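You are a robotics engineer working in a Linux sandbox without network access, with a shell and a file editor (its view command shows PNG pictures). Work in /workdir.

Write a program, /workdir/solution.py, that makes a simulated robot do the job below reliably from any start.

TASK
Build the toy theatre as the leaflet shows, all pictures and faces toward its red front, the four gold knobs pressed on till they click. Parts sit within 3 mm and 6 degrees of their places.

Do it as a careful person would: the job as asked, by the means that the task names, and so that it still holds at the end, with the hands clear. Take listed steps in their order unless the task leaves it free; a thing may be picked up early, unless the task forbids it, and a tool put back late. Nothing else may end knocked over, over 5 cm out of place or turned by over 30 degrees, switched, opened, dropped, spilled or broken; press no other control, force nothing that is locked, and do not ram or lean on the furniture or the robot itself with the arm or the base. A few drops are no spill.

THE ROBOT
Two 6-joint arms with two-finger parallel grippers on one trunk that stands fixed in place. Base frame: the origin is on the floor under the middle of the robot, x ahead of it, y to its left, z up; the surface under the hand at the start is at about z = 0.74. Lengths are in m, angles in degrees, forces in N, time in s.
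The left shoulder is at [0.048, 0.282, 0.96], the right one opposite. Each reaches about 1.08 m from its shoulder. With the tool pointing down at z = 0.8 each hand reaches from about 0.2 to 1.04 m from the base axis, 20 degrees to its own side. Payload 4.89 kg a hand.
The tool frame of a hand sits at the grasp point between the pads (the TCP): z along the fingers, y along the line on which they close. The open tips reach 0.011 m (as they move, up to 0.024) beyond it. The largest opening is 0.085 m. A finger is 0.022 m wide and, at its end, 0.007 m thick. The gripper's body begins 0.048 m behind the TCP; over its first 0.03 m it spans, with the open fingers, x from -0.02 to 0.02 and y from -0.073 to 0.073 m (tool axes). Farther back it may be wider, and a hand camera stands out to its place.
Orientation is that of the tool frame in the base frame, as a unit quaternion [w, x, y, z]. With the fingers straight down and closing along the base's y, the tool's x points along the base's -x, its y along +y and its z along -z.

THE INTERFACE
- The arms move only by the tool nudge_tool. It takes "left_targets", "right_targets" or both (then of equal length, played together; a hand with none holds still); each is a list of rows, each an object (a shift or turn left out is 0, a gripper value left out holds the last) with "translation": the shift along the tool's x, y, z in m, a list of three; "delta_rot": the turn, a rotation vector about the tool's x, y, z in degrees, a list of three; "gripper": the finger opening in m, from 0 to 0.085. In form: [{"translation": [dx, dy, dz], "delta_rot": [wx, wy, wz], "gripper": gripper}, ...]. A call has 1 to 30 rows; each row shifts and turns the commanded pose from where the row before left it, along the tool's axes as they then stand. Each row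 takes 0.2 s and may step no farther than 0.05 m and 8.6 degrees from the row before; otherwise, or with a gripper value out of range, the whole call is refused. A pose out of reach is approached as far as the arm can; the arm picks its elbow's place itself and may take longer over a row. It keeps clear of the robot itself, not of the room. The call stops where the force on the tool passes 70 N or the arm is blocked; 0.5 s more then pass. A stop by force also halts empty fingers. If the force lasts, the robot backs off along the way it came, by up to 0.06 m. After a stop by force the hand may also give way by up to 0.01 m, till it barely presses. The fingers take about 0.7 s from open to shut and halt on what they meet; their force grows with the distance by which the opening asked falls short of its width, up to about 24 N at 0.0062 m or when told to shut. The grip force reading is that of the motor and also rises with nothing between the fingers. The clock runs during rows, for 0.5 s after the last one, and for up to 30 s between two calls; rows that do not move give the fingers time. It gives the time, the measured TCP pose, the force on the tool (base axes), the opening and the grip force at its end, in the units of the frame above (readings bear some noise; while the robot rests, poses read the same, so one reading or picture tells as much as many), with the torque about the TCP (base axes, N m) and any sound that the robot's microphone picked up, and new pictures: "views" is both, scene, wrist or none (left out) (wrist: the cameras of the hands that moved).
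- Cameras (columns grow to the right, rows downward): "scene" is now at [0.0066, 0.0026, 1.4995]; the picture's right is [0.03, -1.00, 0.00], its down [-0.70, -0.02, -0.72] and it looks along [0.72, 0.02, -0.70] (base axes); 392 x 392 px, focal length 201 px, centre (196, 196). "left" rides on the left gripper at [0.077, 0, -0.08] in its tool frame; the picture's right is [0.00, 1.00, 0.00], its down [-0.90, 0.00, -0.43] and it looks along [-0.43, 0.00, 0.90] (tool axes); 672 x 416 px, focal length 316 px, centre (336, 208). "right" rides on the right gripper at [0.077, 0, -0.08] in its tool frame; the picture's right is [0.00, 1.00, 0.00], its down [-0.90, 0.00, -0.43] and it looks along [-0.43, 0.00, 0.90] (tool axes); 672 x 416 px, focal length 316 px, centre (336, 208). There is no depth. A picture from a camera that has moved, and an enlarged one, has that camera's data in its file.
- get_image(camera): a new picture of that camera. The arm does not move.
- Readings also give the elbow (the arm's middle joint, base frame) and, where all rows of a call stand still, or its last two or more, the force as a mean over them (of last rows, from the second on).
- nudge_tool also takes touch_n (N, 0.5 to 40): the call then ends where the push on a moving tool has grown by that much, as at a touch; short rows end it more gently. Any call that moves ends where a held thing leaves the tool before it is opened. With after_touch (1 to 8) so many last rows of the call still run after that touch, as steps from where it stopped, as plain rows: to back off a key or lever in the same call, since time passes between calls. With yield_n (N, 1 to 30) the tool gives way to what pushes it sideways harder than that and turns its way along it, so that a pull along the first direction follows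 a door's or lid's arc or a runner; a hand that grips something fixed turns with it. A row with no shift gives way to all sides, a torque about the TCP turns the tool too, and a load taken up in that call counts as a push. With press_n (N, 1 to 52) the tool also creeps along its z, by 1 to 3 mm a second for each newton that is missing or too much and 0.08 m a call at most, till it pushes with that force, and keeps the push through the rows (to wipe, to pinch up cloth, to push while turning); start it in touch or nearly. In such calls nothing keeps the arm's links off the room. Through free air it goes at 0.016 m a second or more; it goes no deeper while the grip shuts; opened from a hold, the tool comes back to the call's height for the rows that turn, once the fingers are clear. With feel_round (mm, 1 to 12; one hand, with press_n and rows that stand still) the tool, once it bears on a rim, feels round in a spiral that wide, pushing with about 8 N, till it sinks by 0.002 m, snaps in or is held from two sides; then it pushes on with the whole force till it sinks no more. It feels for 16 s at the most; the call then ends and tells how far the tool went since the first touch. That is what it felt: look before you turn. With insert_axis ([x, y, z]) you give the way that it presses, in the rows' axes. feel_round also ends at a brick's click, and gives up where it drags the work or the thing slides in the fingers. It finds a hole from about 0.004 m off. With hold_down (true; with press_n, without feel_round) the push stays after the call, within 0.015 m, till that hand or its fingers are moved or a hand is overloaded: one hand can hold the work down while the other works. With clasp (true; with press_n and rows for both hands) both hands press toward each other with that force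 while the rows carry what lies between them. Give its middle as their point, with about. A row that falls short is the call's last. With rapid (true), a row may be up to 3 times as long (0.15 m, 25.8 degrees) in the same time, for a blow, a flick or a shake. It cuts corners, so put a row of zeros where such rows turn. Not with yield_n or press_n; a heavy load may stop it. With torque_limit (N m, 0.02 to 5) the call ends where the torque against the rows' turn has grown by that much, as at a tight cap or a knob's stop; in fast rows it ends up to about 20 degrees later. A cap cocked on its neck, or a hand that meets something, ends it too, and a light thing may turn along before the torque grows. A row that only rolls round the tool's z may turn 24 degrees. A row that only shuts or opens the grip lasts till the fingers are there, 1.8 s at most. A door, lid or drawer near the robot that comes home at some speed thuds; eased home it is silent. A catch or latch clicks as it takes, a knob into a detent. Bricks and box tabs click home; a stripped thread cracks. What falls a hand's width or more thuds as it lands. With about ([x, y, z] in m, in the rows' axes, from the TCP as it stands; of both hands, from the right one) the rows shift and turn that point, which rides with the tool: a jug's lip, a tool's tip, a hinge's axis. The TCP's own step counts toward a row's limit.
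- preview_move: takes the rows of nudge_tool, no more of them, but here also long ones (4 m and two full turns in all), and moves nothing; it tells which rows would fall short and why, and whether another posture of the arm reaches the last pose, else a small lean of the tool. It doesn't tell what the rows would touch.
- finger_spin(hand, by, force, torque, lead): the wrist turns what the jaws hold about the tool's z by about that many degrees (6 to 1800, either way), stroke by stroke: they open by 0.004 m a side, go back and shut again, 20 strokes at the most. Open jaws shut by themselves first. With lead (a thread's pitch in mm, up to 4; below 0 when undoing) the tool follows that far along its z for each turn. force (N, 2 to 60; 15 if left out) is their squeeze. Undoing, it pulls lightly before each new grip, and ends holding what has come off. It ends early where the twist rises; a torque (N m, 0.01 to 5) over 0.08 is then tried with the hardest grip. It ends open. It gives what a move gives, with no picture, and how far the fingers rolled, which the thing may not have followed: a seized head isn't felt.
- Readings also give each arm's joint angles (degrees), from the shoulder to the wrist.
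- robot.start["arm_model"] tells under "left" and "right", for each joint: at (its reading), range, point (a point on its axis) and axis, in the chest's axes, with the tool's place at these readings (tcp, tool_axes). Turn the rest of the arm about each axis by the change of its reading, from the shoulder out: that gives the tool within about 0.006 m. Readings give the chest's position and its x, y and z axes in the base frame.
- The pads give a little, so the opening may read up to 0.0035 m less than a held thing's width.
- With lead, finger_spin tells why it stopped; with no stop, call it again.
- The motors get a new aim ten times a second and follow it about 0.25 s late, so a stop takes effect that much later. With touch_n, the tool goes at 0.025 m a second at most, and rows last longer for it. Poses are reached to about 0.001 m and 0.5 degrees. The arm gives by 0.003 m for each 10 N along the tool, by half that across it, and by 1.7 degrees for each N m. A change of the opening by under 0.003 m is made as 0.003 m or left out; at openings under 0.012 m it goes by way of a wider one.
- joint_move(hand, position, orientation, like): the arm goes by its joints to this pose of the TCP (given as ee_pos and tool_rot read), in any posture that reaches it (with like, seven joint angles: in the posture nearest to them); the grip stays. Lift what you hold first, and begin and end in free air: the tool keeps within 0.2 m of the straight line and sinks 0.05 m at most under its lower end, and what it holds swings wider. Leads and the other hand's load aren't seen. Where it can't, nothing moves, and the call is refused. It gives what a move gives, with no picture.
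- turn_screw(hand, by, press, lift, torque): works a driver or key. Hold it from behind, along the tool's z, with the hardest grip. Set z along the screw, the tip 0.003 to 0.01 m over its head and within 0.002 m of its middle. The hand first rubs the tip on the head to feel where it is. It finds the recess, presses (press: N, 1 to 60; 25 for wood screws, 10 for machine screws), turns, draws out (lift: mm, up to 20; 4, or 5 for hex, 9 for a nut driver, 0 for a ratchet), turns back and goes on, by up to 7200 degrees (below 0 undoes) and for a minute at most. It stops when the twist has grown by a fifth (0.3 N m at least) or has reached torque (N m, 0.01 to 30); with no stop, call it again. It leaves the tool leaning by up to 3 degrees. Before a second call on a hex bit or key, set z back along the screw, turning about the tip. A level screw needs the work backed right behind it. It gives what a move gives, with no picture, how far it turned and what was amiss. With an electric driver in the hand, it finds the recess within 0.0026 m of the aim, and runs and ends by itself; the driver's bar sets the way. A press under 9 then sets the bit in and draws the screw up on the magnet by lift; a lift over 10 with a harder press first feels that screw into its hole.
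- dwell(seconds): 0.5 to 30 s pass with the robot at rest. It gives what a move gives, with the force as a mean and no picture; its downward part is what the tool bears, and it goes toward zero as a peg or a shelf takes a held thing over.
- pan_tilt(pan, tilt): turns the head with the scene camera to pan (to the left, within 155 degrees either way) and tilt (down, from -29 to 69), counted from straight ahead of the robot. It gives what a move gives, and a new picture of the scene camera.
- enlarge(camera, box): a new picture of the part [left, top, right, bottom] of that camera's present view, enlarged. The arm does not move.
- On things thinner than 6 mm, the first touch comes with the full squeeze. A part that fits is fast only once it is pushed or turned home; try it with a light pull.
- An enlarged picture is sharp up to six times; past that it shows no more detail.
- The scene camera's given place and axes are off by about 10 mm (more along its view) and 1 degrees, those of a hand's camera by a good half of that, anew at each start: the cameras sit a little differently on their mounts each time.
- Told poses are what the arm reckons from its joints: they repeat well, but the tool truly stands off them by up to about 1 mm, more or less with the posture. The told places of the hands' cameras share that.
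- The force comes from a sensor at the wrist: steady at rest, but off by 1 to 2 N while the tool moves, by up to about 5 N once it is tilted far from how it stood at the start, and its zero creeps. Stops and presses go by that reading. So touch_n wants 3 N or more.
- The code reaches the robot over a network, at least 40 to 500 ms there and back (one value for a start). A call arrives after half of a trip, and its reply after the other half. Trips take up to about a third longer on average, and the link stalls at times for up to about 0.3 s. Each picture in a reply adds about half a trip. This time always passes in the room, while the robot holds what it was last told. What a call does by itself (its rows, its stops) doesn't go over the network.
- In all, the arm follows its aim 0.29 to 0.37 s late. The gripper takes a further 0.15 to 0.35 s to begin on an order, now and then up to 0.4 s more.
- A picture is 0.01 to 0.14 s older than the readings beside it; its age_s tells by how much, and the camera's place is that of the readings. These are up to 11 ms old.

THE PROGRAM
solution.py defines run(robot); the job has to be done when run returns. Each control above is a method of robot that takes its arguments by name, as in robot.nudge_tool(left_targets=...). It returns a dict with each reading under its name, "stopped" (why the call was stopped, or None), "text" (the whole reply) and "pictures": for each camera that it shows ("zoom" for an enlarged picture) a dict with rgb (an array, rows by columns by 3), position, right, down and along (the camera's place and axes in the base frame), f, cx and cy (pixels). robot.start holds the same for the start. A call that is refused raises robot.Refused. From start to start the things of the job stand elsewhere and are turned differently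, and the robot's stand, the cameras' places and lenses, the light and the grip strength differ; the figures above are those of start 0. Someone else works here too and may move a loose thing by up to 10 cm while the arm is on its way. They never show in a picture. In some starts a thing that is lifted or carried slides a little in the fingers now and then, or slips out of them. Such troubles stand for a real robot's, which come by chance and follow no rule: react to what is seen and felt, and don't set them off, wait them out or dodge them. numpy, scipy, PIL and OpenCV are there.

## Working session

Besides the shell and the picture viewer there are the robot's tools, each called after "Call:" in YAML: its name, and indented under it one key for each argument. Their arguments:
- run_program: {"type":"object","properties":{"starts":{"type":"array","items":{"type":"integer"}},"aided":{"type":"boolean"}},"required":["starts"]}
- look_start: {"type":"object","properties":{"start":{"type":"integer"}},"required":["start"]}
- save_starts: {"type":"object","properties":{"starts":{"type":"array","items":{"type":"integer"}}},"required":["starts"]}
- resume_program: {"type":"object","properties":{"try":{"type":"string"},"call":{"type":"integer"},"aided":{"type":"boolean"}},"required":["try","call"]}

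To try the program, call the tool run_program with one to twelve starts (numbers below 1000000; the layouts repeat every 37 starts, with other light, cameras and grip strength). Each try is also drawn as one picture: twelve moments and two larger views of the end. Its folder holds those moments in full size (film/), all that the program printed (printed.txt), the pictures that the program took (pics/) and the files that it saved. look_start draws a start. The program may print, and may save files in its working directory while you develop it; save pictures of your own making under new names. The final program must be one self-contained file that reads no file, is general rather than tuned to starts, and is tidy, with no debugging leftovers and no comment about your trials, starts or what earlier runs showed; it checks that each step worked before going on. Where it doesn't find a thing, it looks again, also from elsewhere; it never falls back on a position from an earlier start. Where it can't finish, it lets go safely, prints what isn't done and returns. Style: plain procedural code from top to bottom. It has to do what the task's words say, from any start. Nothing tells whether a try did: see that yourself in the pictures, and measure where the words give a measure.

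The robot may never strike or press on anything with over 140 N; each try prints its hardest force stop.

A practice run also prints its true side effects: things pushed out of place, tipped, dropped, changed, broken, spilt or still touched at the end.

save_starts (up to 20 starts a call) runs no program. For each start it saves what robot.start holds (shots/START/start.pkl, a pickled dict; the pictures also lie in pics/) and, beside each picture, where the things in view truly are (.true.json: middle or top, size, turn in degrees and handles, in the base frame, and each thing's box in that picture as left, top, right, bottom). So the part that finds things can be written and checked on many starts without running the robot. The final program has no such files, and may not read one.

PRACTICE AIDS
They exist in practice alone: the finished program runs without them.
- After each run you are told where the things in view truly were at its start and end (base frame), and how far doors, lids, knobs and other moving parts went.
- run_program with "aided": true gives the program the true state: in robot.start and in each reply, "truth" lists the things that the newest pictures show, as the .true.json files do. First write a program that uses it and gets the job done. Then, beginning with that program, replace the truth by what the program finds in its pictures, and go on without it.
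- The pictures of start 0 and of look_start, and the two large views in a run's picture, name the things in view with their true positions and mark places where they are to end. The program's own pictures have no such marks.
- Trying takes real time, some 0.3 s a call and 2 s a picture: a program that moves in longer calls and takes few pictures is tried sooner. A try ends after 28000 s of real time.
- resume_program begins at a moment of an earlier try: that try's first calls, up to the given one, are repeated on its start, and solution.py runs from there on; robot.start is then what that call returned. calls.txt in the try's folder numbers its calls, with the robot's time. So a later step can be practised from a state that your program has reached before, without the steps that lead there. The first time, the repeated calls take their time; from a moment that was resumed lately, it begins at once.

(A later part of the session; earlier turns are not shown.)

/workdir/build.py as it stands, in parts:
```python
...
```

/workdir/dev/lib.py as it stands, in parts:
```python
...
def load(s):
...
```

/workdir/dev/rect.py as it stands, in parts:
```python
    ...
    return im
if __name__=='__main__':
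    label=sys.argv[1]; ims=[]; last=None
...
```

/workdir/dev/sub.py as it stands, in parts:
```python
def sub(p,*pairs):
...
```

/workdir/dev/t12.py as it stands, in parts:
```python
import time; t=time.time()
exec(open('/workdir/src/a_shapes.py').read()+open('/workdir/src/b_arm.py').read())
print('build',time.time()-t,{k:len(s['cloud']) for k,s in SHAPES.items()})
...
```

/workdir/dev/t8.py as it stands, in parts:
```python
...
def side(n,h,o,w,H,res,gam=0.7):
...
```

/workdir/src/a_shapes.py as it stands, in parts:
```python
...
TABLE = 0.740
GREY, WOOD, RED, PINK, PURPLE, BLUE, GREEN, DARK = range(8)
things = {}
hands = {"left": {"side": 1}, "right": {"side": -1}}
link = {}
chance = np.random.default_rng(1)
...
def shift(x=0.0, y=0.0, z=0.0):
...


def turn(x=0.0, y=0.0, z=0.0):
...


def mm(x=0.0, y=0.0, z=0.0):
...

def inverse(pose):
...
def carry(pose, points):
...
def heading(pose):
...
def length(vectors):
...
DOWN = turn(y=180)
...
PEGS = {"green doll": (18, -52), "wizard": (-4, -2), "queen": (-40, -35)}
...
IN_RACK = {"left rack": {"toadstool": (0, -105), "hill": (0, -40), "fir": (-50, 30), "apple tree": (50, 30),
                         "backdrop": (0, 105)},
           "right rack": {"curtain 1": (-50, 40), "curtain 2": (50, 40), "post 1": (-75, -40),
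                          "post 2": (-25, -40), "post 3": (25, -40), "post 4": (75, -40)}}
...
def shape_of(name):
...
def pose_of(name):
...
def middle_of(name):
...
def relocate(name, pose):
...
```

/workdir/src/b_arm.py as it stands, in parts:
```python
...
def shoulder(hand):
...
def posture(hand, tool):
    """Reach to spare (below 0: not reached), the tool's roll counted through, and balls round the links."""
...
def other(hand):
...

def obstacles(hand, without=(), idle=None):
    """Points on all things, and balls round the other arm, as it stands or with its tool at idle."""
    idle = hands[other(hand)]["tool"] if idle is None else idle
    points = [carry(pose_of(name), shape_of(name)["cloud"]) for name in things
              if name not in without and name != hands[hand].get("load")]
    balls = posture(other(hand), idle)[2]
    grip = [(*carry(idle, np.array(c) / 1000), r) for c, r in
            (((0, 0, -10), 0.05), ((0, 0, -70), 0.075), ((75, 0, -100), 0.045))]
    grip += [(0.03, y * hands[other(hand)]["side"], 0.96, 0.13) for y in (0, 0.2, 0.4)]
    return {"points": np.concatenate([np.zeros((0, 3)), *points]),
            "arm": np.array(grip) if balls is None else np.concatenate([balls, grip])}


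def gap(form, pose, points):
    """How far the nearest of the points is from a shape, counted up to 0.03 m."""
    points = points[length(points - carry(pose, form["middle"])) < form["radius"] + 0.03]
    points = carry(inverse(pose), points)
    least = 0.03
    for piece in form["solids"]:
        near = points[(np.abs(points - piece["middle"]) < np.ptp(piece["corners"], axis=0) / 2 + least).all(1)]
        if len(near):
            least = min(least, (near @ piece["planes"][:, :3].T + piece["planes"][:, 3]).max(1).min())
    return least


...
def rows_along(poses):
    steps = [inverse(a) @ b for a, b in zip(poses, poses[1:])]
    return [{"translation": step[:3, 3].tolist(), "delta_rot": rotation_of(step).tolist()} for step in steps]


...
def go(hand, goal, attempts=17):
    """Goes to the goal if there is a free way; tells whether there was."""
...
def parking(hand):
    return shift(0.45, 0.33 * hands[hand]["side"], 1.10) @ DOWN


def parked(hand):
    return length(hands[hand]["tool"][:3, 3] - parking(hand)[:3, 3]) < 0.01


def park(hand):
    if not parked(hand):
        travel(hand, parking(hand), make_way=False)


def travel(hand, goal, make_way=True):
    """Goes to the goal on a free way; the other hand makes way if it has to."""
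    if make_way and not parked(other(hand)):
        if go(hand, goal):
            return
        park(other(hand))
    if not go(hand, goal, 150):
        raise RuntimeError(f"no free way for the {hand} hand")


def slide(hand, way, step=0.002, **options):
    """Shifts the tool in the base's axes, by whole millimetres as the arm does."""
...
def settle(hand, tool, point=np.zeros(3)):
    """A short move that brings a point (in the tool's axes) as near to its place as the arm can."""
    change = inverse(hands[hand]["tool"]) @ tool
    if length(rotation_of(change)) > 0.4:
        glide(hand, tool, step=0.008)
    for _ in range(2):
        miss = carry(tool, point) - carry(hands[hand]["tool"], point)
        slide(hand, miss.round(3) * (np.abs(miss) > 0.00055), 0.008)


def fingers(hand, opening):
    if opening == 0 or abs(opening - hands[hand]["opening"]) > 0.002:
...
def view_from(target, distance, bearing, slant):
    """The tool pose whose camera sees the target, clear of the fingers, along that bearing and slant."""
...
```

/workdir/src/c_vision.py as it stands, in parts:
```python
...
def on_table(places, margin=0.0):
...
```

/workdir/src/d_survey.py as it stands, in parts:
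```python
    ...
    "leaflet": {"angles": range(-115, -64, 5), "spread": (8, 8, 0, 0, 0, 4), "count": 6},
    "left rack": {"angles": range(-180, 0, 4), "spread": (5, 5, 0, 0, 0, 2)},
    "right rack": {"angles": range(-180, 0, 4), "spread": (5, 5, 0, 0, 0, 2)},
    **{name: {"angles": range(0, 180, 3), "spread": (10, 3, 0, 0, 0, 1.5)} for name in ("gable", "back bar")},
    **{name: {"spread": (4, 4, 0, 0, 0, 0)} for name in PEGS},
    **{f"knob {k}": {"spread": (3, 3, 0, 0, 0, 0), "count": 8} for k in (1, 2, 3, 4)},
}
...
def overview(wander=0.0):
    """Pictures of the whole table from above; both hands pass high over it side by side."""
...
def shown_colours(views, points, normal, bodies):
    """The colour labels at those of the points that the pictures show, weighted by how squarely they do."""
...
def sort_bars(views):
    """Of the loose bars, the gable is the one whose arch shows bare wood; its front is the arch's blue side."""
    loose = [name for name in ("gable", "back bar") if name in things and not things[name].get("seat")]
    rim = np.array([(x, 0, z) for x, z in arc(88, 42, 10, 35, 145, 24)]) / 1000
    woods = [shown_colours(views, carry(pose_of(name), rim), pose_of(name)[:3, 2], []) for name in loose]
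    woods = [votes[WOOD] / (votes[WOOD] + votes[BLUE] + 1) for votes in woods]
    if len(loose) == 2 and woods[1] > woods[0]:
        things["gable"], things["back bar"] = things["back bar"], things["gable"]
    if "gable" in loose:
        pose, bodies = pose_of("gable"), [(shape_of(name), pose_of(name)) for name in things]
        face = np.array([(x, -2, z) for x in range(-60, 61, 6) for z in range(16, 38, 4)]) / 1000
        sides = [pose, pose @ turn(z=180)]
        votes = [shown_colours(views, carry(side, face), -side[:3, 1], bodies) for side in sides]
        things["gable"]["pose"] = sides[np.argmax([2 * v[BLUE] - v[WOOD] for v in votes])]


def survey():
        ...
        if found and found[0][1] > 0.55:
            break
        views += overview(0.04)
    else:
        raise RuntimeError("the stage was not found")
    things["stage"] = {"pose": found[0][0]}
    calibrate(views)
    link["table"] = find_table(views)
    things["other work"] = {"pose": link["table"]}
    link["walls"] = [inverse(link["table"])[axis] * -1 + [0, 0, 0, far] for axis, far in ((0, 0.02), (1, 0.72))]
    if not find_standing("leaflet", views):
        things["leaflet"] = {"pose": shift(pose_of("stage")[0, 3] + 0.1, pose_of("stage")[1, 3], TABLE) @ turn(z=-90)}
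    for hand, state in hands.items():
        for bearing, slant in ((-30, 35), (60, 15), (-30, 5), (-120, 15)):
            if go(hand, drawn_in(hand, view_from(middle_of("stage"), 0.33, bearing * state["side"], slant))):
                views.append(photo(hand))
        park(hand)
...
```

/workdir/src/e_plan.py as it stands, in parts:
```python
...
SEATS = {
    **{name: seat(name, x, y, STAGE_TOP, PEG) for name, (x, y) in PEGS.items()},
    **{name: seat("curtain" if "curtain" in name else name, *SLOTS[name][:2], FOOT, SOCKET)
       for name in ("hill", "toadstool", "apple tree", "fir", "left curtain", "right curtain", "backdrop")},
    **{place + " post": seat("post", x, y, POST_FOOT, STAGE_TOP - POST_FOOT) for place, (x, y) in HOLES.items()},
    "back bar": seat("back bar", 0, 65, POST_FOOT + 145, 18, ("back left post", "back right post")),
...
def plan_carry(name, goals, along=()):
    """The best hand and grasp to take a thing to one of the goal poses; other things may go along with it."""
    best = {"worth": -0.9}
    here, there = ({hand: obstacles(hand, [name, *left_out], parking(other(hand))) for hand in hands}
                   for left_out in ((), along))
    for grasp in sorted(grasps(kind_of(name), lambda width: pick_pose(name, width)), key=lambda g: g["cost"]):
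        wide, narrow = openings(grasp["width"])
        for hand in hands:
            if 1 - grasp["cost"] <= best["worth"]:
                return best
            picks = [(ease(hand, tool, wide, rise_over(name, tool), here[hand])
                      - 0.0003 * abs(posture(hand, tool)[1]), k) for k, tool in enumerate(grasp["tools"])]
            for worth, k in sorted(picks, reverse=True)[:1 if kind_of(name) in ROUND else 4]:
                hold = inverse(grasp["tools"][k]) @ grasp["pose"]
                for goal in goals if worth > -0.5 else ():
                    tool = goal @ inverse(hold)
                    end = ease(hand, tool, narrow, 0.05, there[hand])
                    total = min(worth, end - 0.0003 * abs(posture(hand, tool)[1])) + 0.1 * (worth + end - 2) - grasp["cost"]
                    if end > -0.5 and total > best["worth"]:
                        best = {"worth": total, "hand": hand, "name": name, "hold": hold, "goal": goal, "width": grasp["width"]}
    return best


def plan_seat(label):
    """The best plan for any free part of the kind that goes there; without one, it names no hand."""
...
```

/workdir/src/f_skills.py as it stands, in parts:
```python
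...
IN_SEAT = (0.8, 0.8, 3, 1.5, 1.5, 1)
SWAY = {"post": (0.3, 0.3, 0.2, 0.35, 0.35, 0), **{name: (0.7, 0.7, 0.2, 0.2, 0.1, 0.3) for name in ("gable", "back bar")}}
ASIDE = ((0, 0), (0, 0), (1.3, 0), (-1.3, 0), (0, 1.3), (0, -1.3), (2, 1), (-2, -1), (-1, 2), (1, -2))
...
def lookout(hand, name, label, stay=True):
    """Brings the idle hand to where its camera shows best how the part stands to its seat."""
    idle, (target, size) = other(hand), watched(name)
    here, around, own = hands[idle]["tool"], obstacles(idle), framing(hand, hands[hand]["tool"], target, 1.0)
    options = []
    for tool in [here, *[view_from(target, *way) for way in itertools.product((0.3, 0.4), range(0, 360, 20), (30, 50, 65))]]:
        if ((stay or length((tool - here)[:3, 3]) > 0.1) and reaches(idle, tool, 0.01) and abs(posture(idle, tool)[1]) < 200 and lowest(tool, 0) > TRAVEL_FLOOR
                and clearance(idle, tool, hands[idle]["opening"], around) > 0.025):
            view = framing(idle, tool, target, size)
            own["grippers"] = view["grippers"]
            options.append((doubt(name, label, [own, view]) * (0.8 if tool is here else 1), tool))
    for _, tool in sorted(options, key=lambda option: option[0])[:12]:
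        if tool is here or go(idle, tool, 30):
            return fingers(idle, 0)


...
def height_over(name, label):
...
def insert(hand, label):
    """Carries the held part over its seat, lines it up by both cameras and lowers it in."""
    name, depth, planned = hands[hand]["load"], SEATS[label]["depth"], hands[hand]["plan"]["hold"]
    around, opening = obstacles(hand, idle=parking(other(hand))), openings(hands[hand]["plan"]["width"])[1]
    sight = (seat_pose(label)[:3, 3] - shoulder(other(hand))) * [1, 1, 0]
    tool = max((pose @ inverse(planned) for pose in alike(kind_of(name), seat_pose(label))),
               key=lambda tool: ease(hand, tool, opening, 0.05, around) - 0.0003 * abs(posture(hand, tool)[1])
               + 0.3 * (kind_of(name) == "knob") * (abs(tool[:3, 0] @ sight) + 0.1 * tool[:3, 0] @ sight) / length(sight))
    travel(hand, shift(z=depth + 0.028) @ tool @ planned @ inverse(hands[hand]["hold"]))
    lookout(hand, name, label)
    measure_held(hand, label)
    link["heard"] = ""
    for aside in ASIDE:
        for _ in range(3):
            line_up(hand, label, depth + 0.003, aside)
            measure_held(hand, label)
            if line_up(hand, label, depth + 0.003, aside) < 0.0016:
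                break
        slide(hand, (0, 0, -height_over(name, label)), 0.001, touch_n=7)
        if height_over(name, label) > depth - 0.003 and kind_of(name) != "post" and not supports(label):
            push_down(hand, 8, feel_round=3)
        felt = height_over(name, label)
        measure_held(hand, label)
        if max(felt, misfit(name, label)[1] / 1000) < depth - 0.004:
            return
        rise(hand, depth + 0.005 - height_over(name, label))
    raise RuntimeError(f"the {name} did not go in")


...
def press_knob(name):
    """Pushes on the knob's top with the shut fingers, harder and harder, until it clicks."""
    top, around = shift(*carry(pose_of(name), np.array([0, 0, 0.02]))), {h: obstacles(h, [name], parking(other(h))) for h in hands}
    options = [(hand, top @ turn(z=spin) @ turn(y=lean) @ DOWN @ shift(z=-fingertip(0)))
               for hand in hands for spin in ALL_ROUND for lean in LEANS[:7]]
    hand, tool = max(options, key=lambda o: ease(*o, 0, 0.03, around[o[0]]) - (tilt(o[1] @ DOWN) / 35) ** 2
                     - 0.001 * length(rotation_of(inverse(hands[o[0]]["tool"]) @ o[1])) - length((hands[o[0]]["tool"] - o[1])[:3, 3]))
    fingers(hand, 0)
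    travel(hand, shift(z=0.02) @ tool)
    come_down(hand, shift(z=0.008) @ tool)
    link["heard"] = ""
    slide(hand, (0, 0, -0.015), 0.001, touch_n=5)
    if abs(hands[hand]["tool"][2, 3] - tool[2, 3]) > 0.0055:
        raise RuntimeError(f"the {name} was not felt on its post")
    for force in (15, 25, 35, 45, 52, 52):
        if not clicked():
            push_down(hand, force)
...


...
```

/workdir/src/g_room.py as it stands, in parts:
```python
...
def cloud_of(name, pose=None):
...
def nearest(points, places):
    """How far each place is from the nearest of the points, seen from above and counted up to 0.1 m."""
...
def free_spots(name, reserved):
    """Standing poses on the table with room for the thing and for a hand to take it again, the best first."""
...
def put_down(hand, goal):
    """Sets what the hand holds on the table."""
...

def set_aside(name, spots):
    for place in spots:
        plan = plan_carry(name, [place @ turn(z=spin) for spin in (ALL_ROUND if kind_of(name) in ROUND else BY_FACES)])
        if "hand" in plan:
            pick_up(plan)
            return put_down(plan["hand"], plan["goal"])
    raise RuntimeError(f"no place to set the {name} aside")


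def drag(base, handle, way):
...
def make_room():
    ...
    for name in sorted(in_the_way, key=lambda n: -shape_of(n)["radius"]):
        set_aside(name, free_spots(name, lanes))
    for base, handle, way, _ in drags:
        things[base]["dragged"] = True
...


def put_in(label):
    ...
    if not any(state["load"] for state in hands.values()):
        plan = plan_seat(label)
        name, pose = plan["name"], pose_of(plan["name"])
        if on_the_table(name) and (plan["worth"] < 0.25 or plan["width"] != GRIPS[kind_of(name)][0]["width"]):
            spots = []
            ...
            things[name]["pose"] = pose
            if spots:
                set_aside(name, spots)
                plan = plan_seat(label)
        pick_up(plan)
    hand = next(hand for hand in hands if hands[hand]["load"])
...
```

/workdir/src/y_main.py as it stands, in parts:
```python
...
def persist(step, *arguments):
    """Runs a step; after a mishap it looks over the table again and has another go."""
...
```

```bash
cd /workdir/dev; cat > a.py <<'EOF'
from sub import sub
sub('b_arm.py',
('''    """Points on all things, and balls round the other arm, as it stands or with its tool at idle."""
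    idle = hands[other(hand)]["tool"] if idle is None else idle
''','''    """Points on all things, and balls round the other arm: as it stands, or waiting at idle with room kept below."""
    below = () if idle is None else (((0, 0, 80), 0.07), ((0, 0, 160), 0.05))
    idle = hands[other(hand)]["tool"] if idle is None else idle
'''),
("""((75, 0, -100), 0.045))]""","""((75, 0, -100), 0.045), *below)]"""),
("""    return shift(0.45, 0.33 * hands[hand]["side"], 1.10) @ DOWN
""","""    return shift(0.45, 0.56 if hand == "left" else -0.36, 1.10) @ DOWN
"""),
("""        travel(hand, parking(hand), make_way=False)
""","""        if not go(hand, parking(hand)) and not (go(other(hand), parking(other(hand)), 150) and go(hand, parking(hand), 150)):
            if not go(hand, parking(hand), 150):
                raise RuntimeError(f"no free way back for the {hand} hand")
"""),
('''def travel(hand, goal, make_way=True):
    """Goes to the goal on a free way; the other hand makes way if it has to."""
    if make_way and not parked(other(hand)):
        if go(hand, goal):
            return
        park(other(hand))
    if not go(hand, goal, 150):
        raise RuntimeError(f"no free way for the {hand} hand")
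''','''def travel(hand, goal):
    """Goes to the goal on a free way; the other hand makes way if it has to."""
    idle = other(hand)
    if go(hand, goal):
        return
    for place in (parking(idle), shift(0.3, 0, 0.1) @ parking(idle), parking(idle)):
        if length((hands[idle]["tool"] - place)[:3, 3]) > 0.01:
            go(idle, place, 150)
        if go(hand, goal, 150):
            return
    raise RuntimeError(f"no free way for the {hand} hand")
'''),
("""        slide(hand, miss.round(3) * (np.abs(miss) > 0.00055), 0.008)
""","""        slide(hand, miss.round(3) * (np.abs(miss) > 0.00055), 0.008)
    if length(miss) > 0.006:
        raise RuntimeError(f"the {hand} hand does not get to its place")
"""))
sub('b_arm.py',("""def parked(hand):
    return length(hands[hand]["tool"][:3, 3] - parking(hand)[:3, 3]) < 0.01


def park(hand):
    if not parked(hand):
        if not go(hand, parking(hand)) and not (go(other(hand), parking(other(hand)), 150) and go(hand, parking(hand), 150)):
            if not go(hand, parking(hand), 150):
                raise RuntimeError(f"no free way back for the {hand} hand")
""","""def parked(hand):
    return length(hands[hand]["tool"][:3, 3] - parking(hand)[:3, 3]) < 0.01


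def park(hand):
    if not parked(hand):
        travel(hand, parking(hand))
"""))
sub('d_survey.py',('''the gable is the one whose arch shows bare wood; its front is the arch's blue side."""''','''the gable is the one whose arch shows bare wood."""'''),
('''    if "gable" in loose:
        pose, bodies = pose_of("gable"), [(shape_of(name), pose_of(name)) for name in things]
        face = np.array([(x, -2, z) for x in range(-60, 61, 6) for z in range(16, 38, 4)]) / 1000
        sides = [pose, pose @ turn(z=180)]
        votes = [shown_colours(views, carry(side, face), -side[:3, 1], bodies) for side in sides]
        things["gable"]["pose"] = sides[np.argmax([2 * v[BLUE] - v[WOOD] for v in votes])]
''','''

def find_stars():
    """Looks at the gable from its sides until it is clear which is the blue one, its front."""
    sides, views = [pose_of("gable"), pose_of("gable") @ turn(z=180)], []
    face = np.array([(x, -2, z) for x in range(-60, 61, 6) for z in range(16, 38, 4)]) / 1000
    nearest_first = sorted(hands, key=lambda hand: length(shoulder(hand) - middle_of("gable")))
    for slant, hand, bearing in itertools.product((40, 25), nearest_first, (60, -60, 120, -120, 90, -90)):
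        if go(hand, view_from(middle_of("gable"), 0.33, heading(sides[0]) + bearing, slant)):
            views.append(photo(hand))
            bodies = [(shape_of(name), pose_of(name)) for name in things]
            votes = [shown_colours(views, carry(side, face), -side[:3, 1], bodies) for side in sides]
            blue = [vote[BLUE] - vote[WOOD] for vote in votes]
            if abs(blue[0] - blue[1]) > 18:
                things["gable"]["pose"] = sides[np.argmax(blue)]
                return
    raise RuntimeError("the gable's stars were not found")
'''))
sub('f_skills.py',("""        if tool is here or go(idle, tool, 30):
            return fingers(idle, 0)
""","""        if (tool is here or go(idle, tool, 30)) and joints_allow(hand, work):
            return fingers(idle, 0)
    park(idle)
"""),
("""    options = []
    for tool in [here,""","""    work = [shift(z=-height_over(name, label)) @ hands[hand]["tool"]] * bool(hands[hand]["load"])
    for tool in work:
        around["arm"] = np.concatenate([around["arm"], arm_balls(hand, tool)])
    options = []
    for tool in [here,"""),
("""and joints_allow(hand, work):""","""and (not work or joints_allow(hand, work)):"""),
("""        if tool is here or""" if False else """    for _, tool in sorted(options, key=lambda option: option[0])[:12]:
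        if (tool is here or go""","""    for _, tool in sorted(options, key=lambda option: option[0])[:12]:
        if (tool is hands[idle]["tool"] or go"""))
s=open('/workdir/src/b_arm.py').read()
i=s.index('def obstacles('); j=s.index('def gap(')
s=s[:i]+'''def arm_balls(hand, tool, *more):
    """Balls (middle and radius) round an arm's links, its gripper and its side of the trunk."""
    links = posture(hand, tool)[2]
    balls = [(*carry(tool, np.array(c) / 1000), r) for c, r in
             (((0, 0, -10), 0.05), ((0, 0, -70), 0.075), ((75, 0, -100), 0.045), *more)]
    balls += [(0.03, y * hands[hand]["side"], 0.96, 0.13) for y in (0, 0.2, 0.4)]
    return np.array(balls) if links is None else np.concatenate([links, balls])


def obstacles(hand, without=(), parked_other=False):
    """Points on all things, and balls round the other arm: as it stands, or parked with room kept below it."""
    idle = other(hand)
    points = [carry(pose_of(name), shape_of(name)["cloud"]) for name in things
              if name not in without and name != hands[hand].get("load")]
    return {"points": np.concatenate([np.zeros((0, 3)), *points]),
            "arm": arm_balls(idle, parking(idle), ((0, 0, 80), 0.07), ((0, 0, 160), 0.05)) if parked_other
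            else arm_balls(idle, hands[idle]["tool"])}


'''+s[j:]
open('/workdir/src/b_arm.py','w').write(s)
sub('e_plan.py',("obstacles(hand, [name, *left_out], parking(other(hand)))","obstacles(hand, [name, *left_out], True)"))
sub('f_skills.py',("obstacles(hand, idle=parking(other(hand)))","obstacles(hand, (), True)"),("obstacles(h, [name], parking(other(h)))","obstacles(h, [name], True)"))
sub('g_room.py',('''        plan = plan_seat(label)
        name, pose = plan["name"], pose_of(plan["name"])
''','''        if label == "gable" and label in things:
            find_stars()
        plan = plan_seat(label)
        name, pose = plan["name"], pose_of(plan["name"])
'''),
('''            if spots:
                set_aside(name, spots)
                plan = plan_seat(label)
''','''            if set_aside(name, spots):
                plan = plan_seat(label)
'''),
('''def set_aside(name, spots):
''','''def set_aside(name, spots):
    """Takes a thing to the first of the spots that a hand can serve; tells whether there was one."""
'''),
('''            return put_down(plan["hand"], plan["goal"])
    raise RuntimeError(f"no place to set the {name} aside")
''','''            put_down(plan["hand"], plan["goal"])
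            return True
    return False
'''),
('''        set_aside(name, free_spots(name, lanes))
''','''        if not set_aside(name, free_spots(name, lanes)) and nearest(lanes, cloud_of(name)).min() < 0.002:
            raise RuntimeError(f"no place to set the {name} aside")
'''))
EOF
python3 a.py
cat > sim.py <<'EOF'
"""sim.py first last : kinematic dry run of planning and routing on made-up layouts (negative: the recorded ones)"""
from lib import *
import copy,traceback
LAY=pickle.load(open('/workdir/dev/layouts.pkl','rb'))
class Robot:
    class Refused(Exception): pass
N={'calls':0}; LOG=[]
def send(hand,rows,**o):
    st=hands[hand]; N['calls']+=bool(rows)
    if o.get('touch_n')==5: link['heard']='snap'; st['tool']=shift(z=-.008)@st['tool']; return 'touch'
    for r in rows:
        if 'gripper' in r: st['opening']=r['gripper'] or (st['opening'] if st['load'] else st.pop('pending',0))
        else: st['tool']=st['tool']@shift(*r.get('translation',(0,0,0)))@turn(*r.get('delta_rot',(0,0,0)))
    if posture(hand,st['tool'])[0]<-0.004: LOG.append(f'unreachable {hand}')
    if st['load']: relocate(st['load'],st['tool']@st['hold'])
def joints_allow(h,s): return True
def look_at(*a): pass
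def photo(hand,*a): return {}
def measure(*a,**k): return .9
def doubt(*a): return 1+chance.random()
def framing(*a): return {'grippers':[]}
def seek(name,views,pose,*a,**k): return pose,.9
def adjust(*a,**k): pass
def find_stars(): pass
def look_again(): overview()
def facing(name,view):
    things[name]['looks']=things[name].get('looks',0)+1
    return heading(pose_of('stage'))+(0 if things[name]['looks']>1 else chance.uniform(-180,180))
def touch_down(hand,depth,force=4):
    slide(hand,(0,0,-depth+.007*(force==4))); return force==4
_th=take_hold
def take_hold(plan):
    if 'hand' in plan:
        hands[plan['hand']]['pending']=plan['width']/1000
        if plan['worth']<0: LOG.append(f"({plan['name']} {plan['worth']:.2f})")
    _th(plan)
def print_(*a): LOG.append('!'+N['label']+': '+str(a[-1]))
def make(seed):
    rng=np.random.default_rng(abs(seed)); U=rng.uniform
    S=copy.deepcopy(LAY[-seed-1 if seed<0 else 0]); things.clear(); things.update(S['things']); link.update(S['link'],robot=Robot)
    for h in hands: hands[h].update(S['hands'][h],tool=parking(h),load=None,opening=0.)
    if seed<0: return
    while True:
        T=shift(rng.choice([U(.27,.32),U(.48,.65),U(.58,.65)]),rng.choice([-.58,-.58,-.63,-.68]),TABLE)@turn(z=-90); things.clear()
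        link.update(table=T,walls=[inverse(T)[a]*-1+[0,0,0,f] for a,f in ((0,.02),(1,.72))]); things['other work']={'pose':T}
        def put(n,x,y,a,gap_=.018,tries=60):
            for _ in range(tries):
                p=T@shift(-U(*x)/100,U(*y)/100)@turn(z=U(*a)+180*(n=='gable')*rng.integers(2)); c=cloud_of(n,p)
                if on_table(c[:,:2],.012).all() and nearest(np.concatenate([cloud_of(m) for m in things]),c).min()>gap_ and min(length(p[:2,3]-shoulder(h)[:2]) for h in hands)<1.045:
                    things[n]={'pose':p}
                    for part,(u,v) in IN_RACK.get(n,{}).items(): things[part]={'pose':p@mm(u,v,6),'on':n}
                    return True
        if (put('leaflet',(55,69),(43,47),(-3,10)) and put('stage',(53,64),(22,28),(0,360)) and put('left rack',(85,93),(24,27),(-17,10)) and put('right rack',(26,36),(23,32),(-22,26))
            and put('gable',(55,64) if U()<.8 else (35,70),(5,11),(-13,13)) and put('back bar',(18,38),(4,15),(-20,15))
            and all(put(n,(13,65),(4,50),(0,1)) for n in PEGS) and all(put(f'knob {k}',(74,106),(3,20),(0,1)) for k in (1,2,3,4))): return
def job(seed):
    make(seed); LOG.clear(); N['calls']=0; t=time.time(); N['label']='room'; ok='ok'
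    try:
        persist(make_room)
        for N['label'] in SEATS: persist(work_on,N['label'])
        for h in hands: park(h)
    except RuntimeError: ok='FAIL'
    except Exception: ok='CRASH '+traceback.format_exc()[-400:]
    out=[]; [out.append(l) for l in LOG if l not in out]
    sys.stdout.write(f"{seed} {ok} x{link['table'][0,3]:.2f} {N['calls']}c {time.time()-t:.0f}s {' '.join(out)}\n"); sys.stdout.flush()
if __name__=='__main__':
    print=print_
    for seed in (range(int(sys.argv[1]),int(sys.argv[2])) if len(sys.argv)==3 else map(int,sys.argv[2:] or sys.argv[1:])): job(seed)
EOF
(timeout 560 python3 sim.py l -8 -10 -7 -17 -19 -1 > s1.txt 2>&1 &  timeout 560 python3 sim.py 0 8 > s2.txt 2>&1; wait); cat s1.txt s2.txt | cut -c1-400
```

```text
-8 CRASH ^^^^^^^^^
  File "/workdir/src/b_arm.py", line 325, in fingers
    send(hand, [{"gripper": opening}])
    ~~~~^^^^^^^^^^^^^^^^^^^^^^^^^^^^^^
  File "/workdir/src/b_arm.py", line 162, in send
    reply = note(link["robot"].nudge_tool(**{hand + "_targets": rows[first:first + 30]}, **options))
                 ^^^^^^^^^^^^^^^^^^^^^^^^
AttributeError: type object 'Robot' has no attribute 'nudge_tool'
 x0.64 0c 12s 
-10 CRASH ^^^^^^^^^
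  File "/workdir/src/b_arm.py", line 325, in fingers
    send(hand, [{"gripper": opening}])
    ~~~~^^^^^^^^^^^^^^^^^^^^^^^^^^^^^^
  File "/workdir/src/b_arm.py", line 162, in send
    reply = note(link["robot"].nudge_tool(**{hand + "_targets": rows[first:first + 30]}, **options))
                 ^^^^^^^^^^^^^^^^^^^^^^^^
AttributeError: type object 'Robot' has no attribute 'nudge_tool'
 x0.28 0c 3s 
-7 CRASH ^^^^^^^^^
  File "/workdir/src/b_arm.py", line 325, in fingers
    send(hand, [{"gripper": opening}])
    ~~~~^^^^^^^^^^^^^^^^^^^^^^^^^^^^^^
  File "/workdir/src/b_arm.py", line 162, in send
    reply = note(link["robot"].nudge_tool(**{hand + "_targets": rows[first:first + 30]}, **options))
                 ^^^^^^^^^^^^^^^^^^^^^^^^
AttributeError: type object 'Robot' has no attribute 'nudge_tool'
 x0.29 0c 3s 
-17 CRASH ^^^^^^^^^
  File "/workdir/src/b_arm.py", line 325, in fingers
    send(hand, [{"gripper": opening}])
    ~~~~^^^^^^^^^^^^^^^^^^^^^^^^^^^^^^
  File "/workdir/src/b_arm.py", line 162, in send
    reply = note(link["robot"].nudge_tool(**{hand + "_targets": rows[first:first + 30]}, **options))
                 ^^^^^^^^^^^^^^^^^^^^^^^^
AttributeError: type object 'Robot' has no attribute 'nudge_tool'
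 x0.63 0c 15s 
-19 CRASH ^^^^^^^^^
  File "/workdir/src/b_arm.py", line 325, in fingers
    send(hand, [{"gripper": opening}])
    ~~~~^^^^^^^^^^^^^^^^^^^^^^^^^^^^^^
  File "/workdir/src/b_arm.py", line 162, in send
    reply = note(link["robot"].nudge_tool(**{hand + "_targets": rows[first:first + 30]}, **options))
                 ^^^^^^^^^^^^^^^^^^^^^^^^
AttributeError: type object 'Robot' has no attribute 'nudge_tool'
 x0.64 0c 13s 
-1 CRASH ^^^^^^^^^
  File "/workdir/src/b_arm.py", line 325, in fingers
    send(hand, [{"gripper": opening}])
    ~~~~^^^^^^^^^^^^^^^^^^^^^^^^^^^^^^
  File "/workdir/src/b_arm.py", line 162, in send
    reply = note(link["robot"].nudge_tool(**{hand + "_targets": rows[first:first + 30]}, **options))
                 ^^^^^^^^^^^^^^^^^^^^^^^^
AttributeError: type object 'Robot' has no attribute 'nudge_tool'
 x0.49 0c 2s 
0 CRASH ^^^^^^^^^
  File "/workdir/src/b_arm.py", line 325, in fingers
    send(hand, [{"gripper": opening}])
    ~~~~^^^^^^^^^^^^^^^^^^^^^^^^^^^^^^
  File "/workdir/src/b_arm.py", line 162, in send
    reply = note(link["robot"].nudge_tool(**{hand + "_targets": rows[first:first + 30]}, **options))
                 ^^^^^^^^^^^^^^^^^^^^^^^^
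AttributeError: type object 'Robot' has no attribute 'nudge_tool'
 x0.30 0c 19s 
1 CRASH ^^^^^^^^^
  File "/workdir/src/b_arm.py", line 325, in fingers
    send(hand, [{"gripper": opening}])
    ~~~~^^^^^^^^^^^^^^^^^^^^^^^^^^^^^^
  File "/workdir/src/b_arm.py", line 162, in send
    reply = note(link["robot"].nudge_tool(**{hand + "_targets": rows[first:first + 30]}, **options))
                 ^^^^^^^^^^^^^^^^^^^^^^^^
AttributeError: type object 'Robot' has no attribute 'nudge_tool'
 x0.59 0c 16s 
2 CRASH ^^^^^^^^^
  File "/workdir/src/b_arm.py", line 325, in fingers
    send(hand, [{"gripper": opening}])
    ~~~~^^^^^^^^^^^^^^^^^^^^^^^^^^^^^^
  File "/workdir/src/b_arm.py", line 162, in send
    reply = note(link["robot"].nudge_tool(**{hand + "_targets": rows[first:first + 30]}, **options))
                 ^^^^^^^^^^^^^^^^^^^^^^^^
AttributeError: type object 'Robot' has no attribute 'nudge_tool'
 x0.53 0c 16s 
3 CRASH ^^^^^^^^^
  File "/workdir/src/b_arm.py", line 325, in fingers
    send(hand, [{"gripper": opening}])
    ~~~~^^^^^^^^^^^^^^^^^^^^^^^^^^^^^^
  File "/workdir/src/b_arm.py", line 162, in send
    reply = note(link["robot"].nudge_tool(**{hand + "_targets": rows[first:first + 30]}, **options))
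                 ^^^^^^^^^^^^^^^^^^^^^^^^
AttributeError: type object 'Robot' has no attribute 'nudge_tool'
 x0.28 0c 3s 
4 CRASH ^^^^^^^^^
  File "/workdir/src/b_arm.py", line 325, in fingers
    send(hand, [{"gripper": opening}])
    ~~~~^^^^^^^^^^^^^^^^^^^^^^^^^^^^^^
  File "/workdir/src/b_arm.py", line 162, in send
    reply = note(link["robot"].nudge_tool(**{hand + "_targets": rows[first:first + 30]}, **options))
                 ^^^^^^^^^^^^^^^^^^^^^^^^
AttributeError: type object 'Robot' has no attribute 'nudge_tool'
 x0.56 0c 15s 
5 CRASH ^^^^^^^^^
  File "/workdir/src/b_arm.py", line 325, in fingers
    send(hand, [{"gripper": opening}])
    ~~~~^^^^^^^^^^^^^^^^^^^^^^^^^^^^^^
  File "/workdir/src/b_arm.py", line 162, in send
    reply = note(link["robot"].nudge_tool(**{hand + "_targets": rows[first:first + 30]}, **options))
                 ^^^^^^^^^^^^^^^^^^^^^^^^
AttributeError: type object 'Robot' has no attribute 'nudge_tool'
 x0.62 0c 13s 
6 CRASH ^^^^^^^^^
  File "/workdir/src/b_arm.py", line 325, in fingers
    send(hand, [{"gripper": opening}])
    ~~~~^^^^^^^^^^^^^^^^^^^^^^^^^^^^^^
  File "/workdir/src/b_arm.py", line 162, in send
    reply = note(link["robot"].nudge_tool(**{hand + "_targets": rows[first:first + 30]}, **options))
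                 ^^^^^^^^^^^^^^^^^^^^^^^^
AttributeError: type object 'Robot' has no attribute 'nudge_tool'
 x0.54 0c 3s 
7 CRASH ^^^^^^^^^
  File "/workdir/src/b_arm.py", line 325, in fingers
    send(hand, [{"gripper": opening}])
    ~~~~^^^^^^^^^^^^^^^^^^^^^^^^^^^^^^
  File "/workdir/src/b_arm.py", line 162, in send
    reply = note(link["robot"].nudge_tool(**{hand + "_targets": rows[first:first + 30]}, **options))
                 ^^^^^^^^^^^^^^^^^^^^^^^^
AttributeError: type object 'Robot' has no attribute 'nudge_tool'
 x0.53 0c 3s 
```

```bash
cd /workdir/dev; sed -i "s#^from lib import \*#exec(open('/workdir/dev/lib.py').read())#; s#format_exc()\[-400:\]#format_exc()[-250:].replace(chr(10),'')#" sim.py; (timeout 570 python3 sim.py l -8 -10 -7 -17 -19 -1 > s1.txt 2>&1 &  timeout 570 python3 sim.py 0 8 > s2.txt 2>&1; wait); cat s1.txt s2.txt | cut -c1-330
```

```text
-8 ok x0.64 370c 69s (wizard -0.09)
-10 ok x0.28 308c 49s 
-7 ok x0.29 307c 55s 
-17 ok x0.63 361c 72s 
-19 ok x0.64 357c 72s 
-1 ok x0.49 311c 60s 
0 ok x0.30 327c 77s 
1 ok x0.59 332c 64s 
2 ok x0.53 336c 71s 
3 ok x0.28 312c 53s 
4 ok x0.56 341c 74s 
5 FAIL x0.62 87c 34s !wizard: no hand has room and reach for the move
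6 ok x0.54 306c 48s 
7 ok x0.53 313c 57s 
```

```bash
cd /workdir; python3 build.py; cd dev; (nohup python3 sim.py 8 45 > s1.txt 2>&1 &) ; (nohup python3 sim.py 45 82 > s2.txt 2>&1 &) ; echo started
```

```text
1967 lines
started
```

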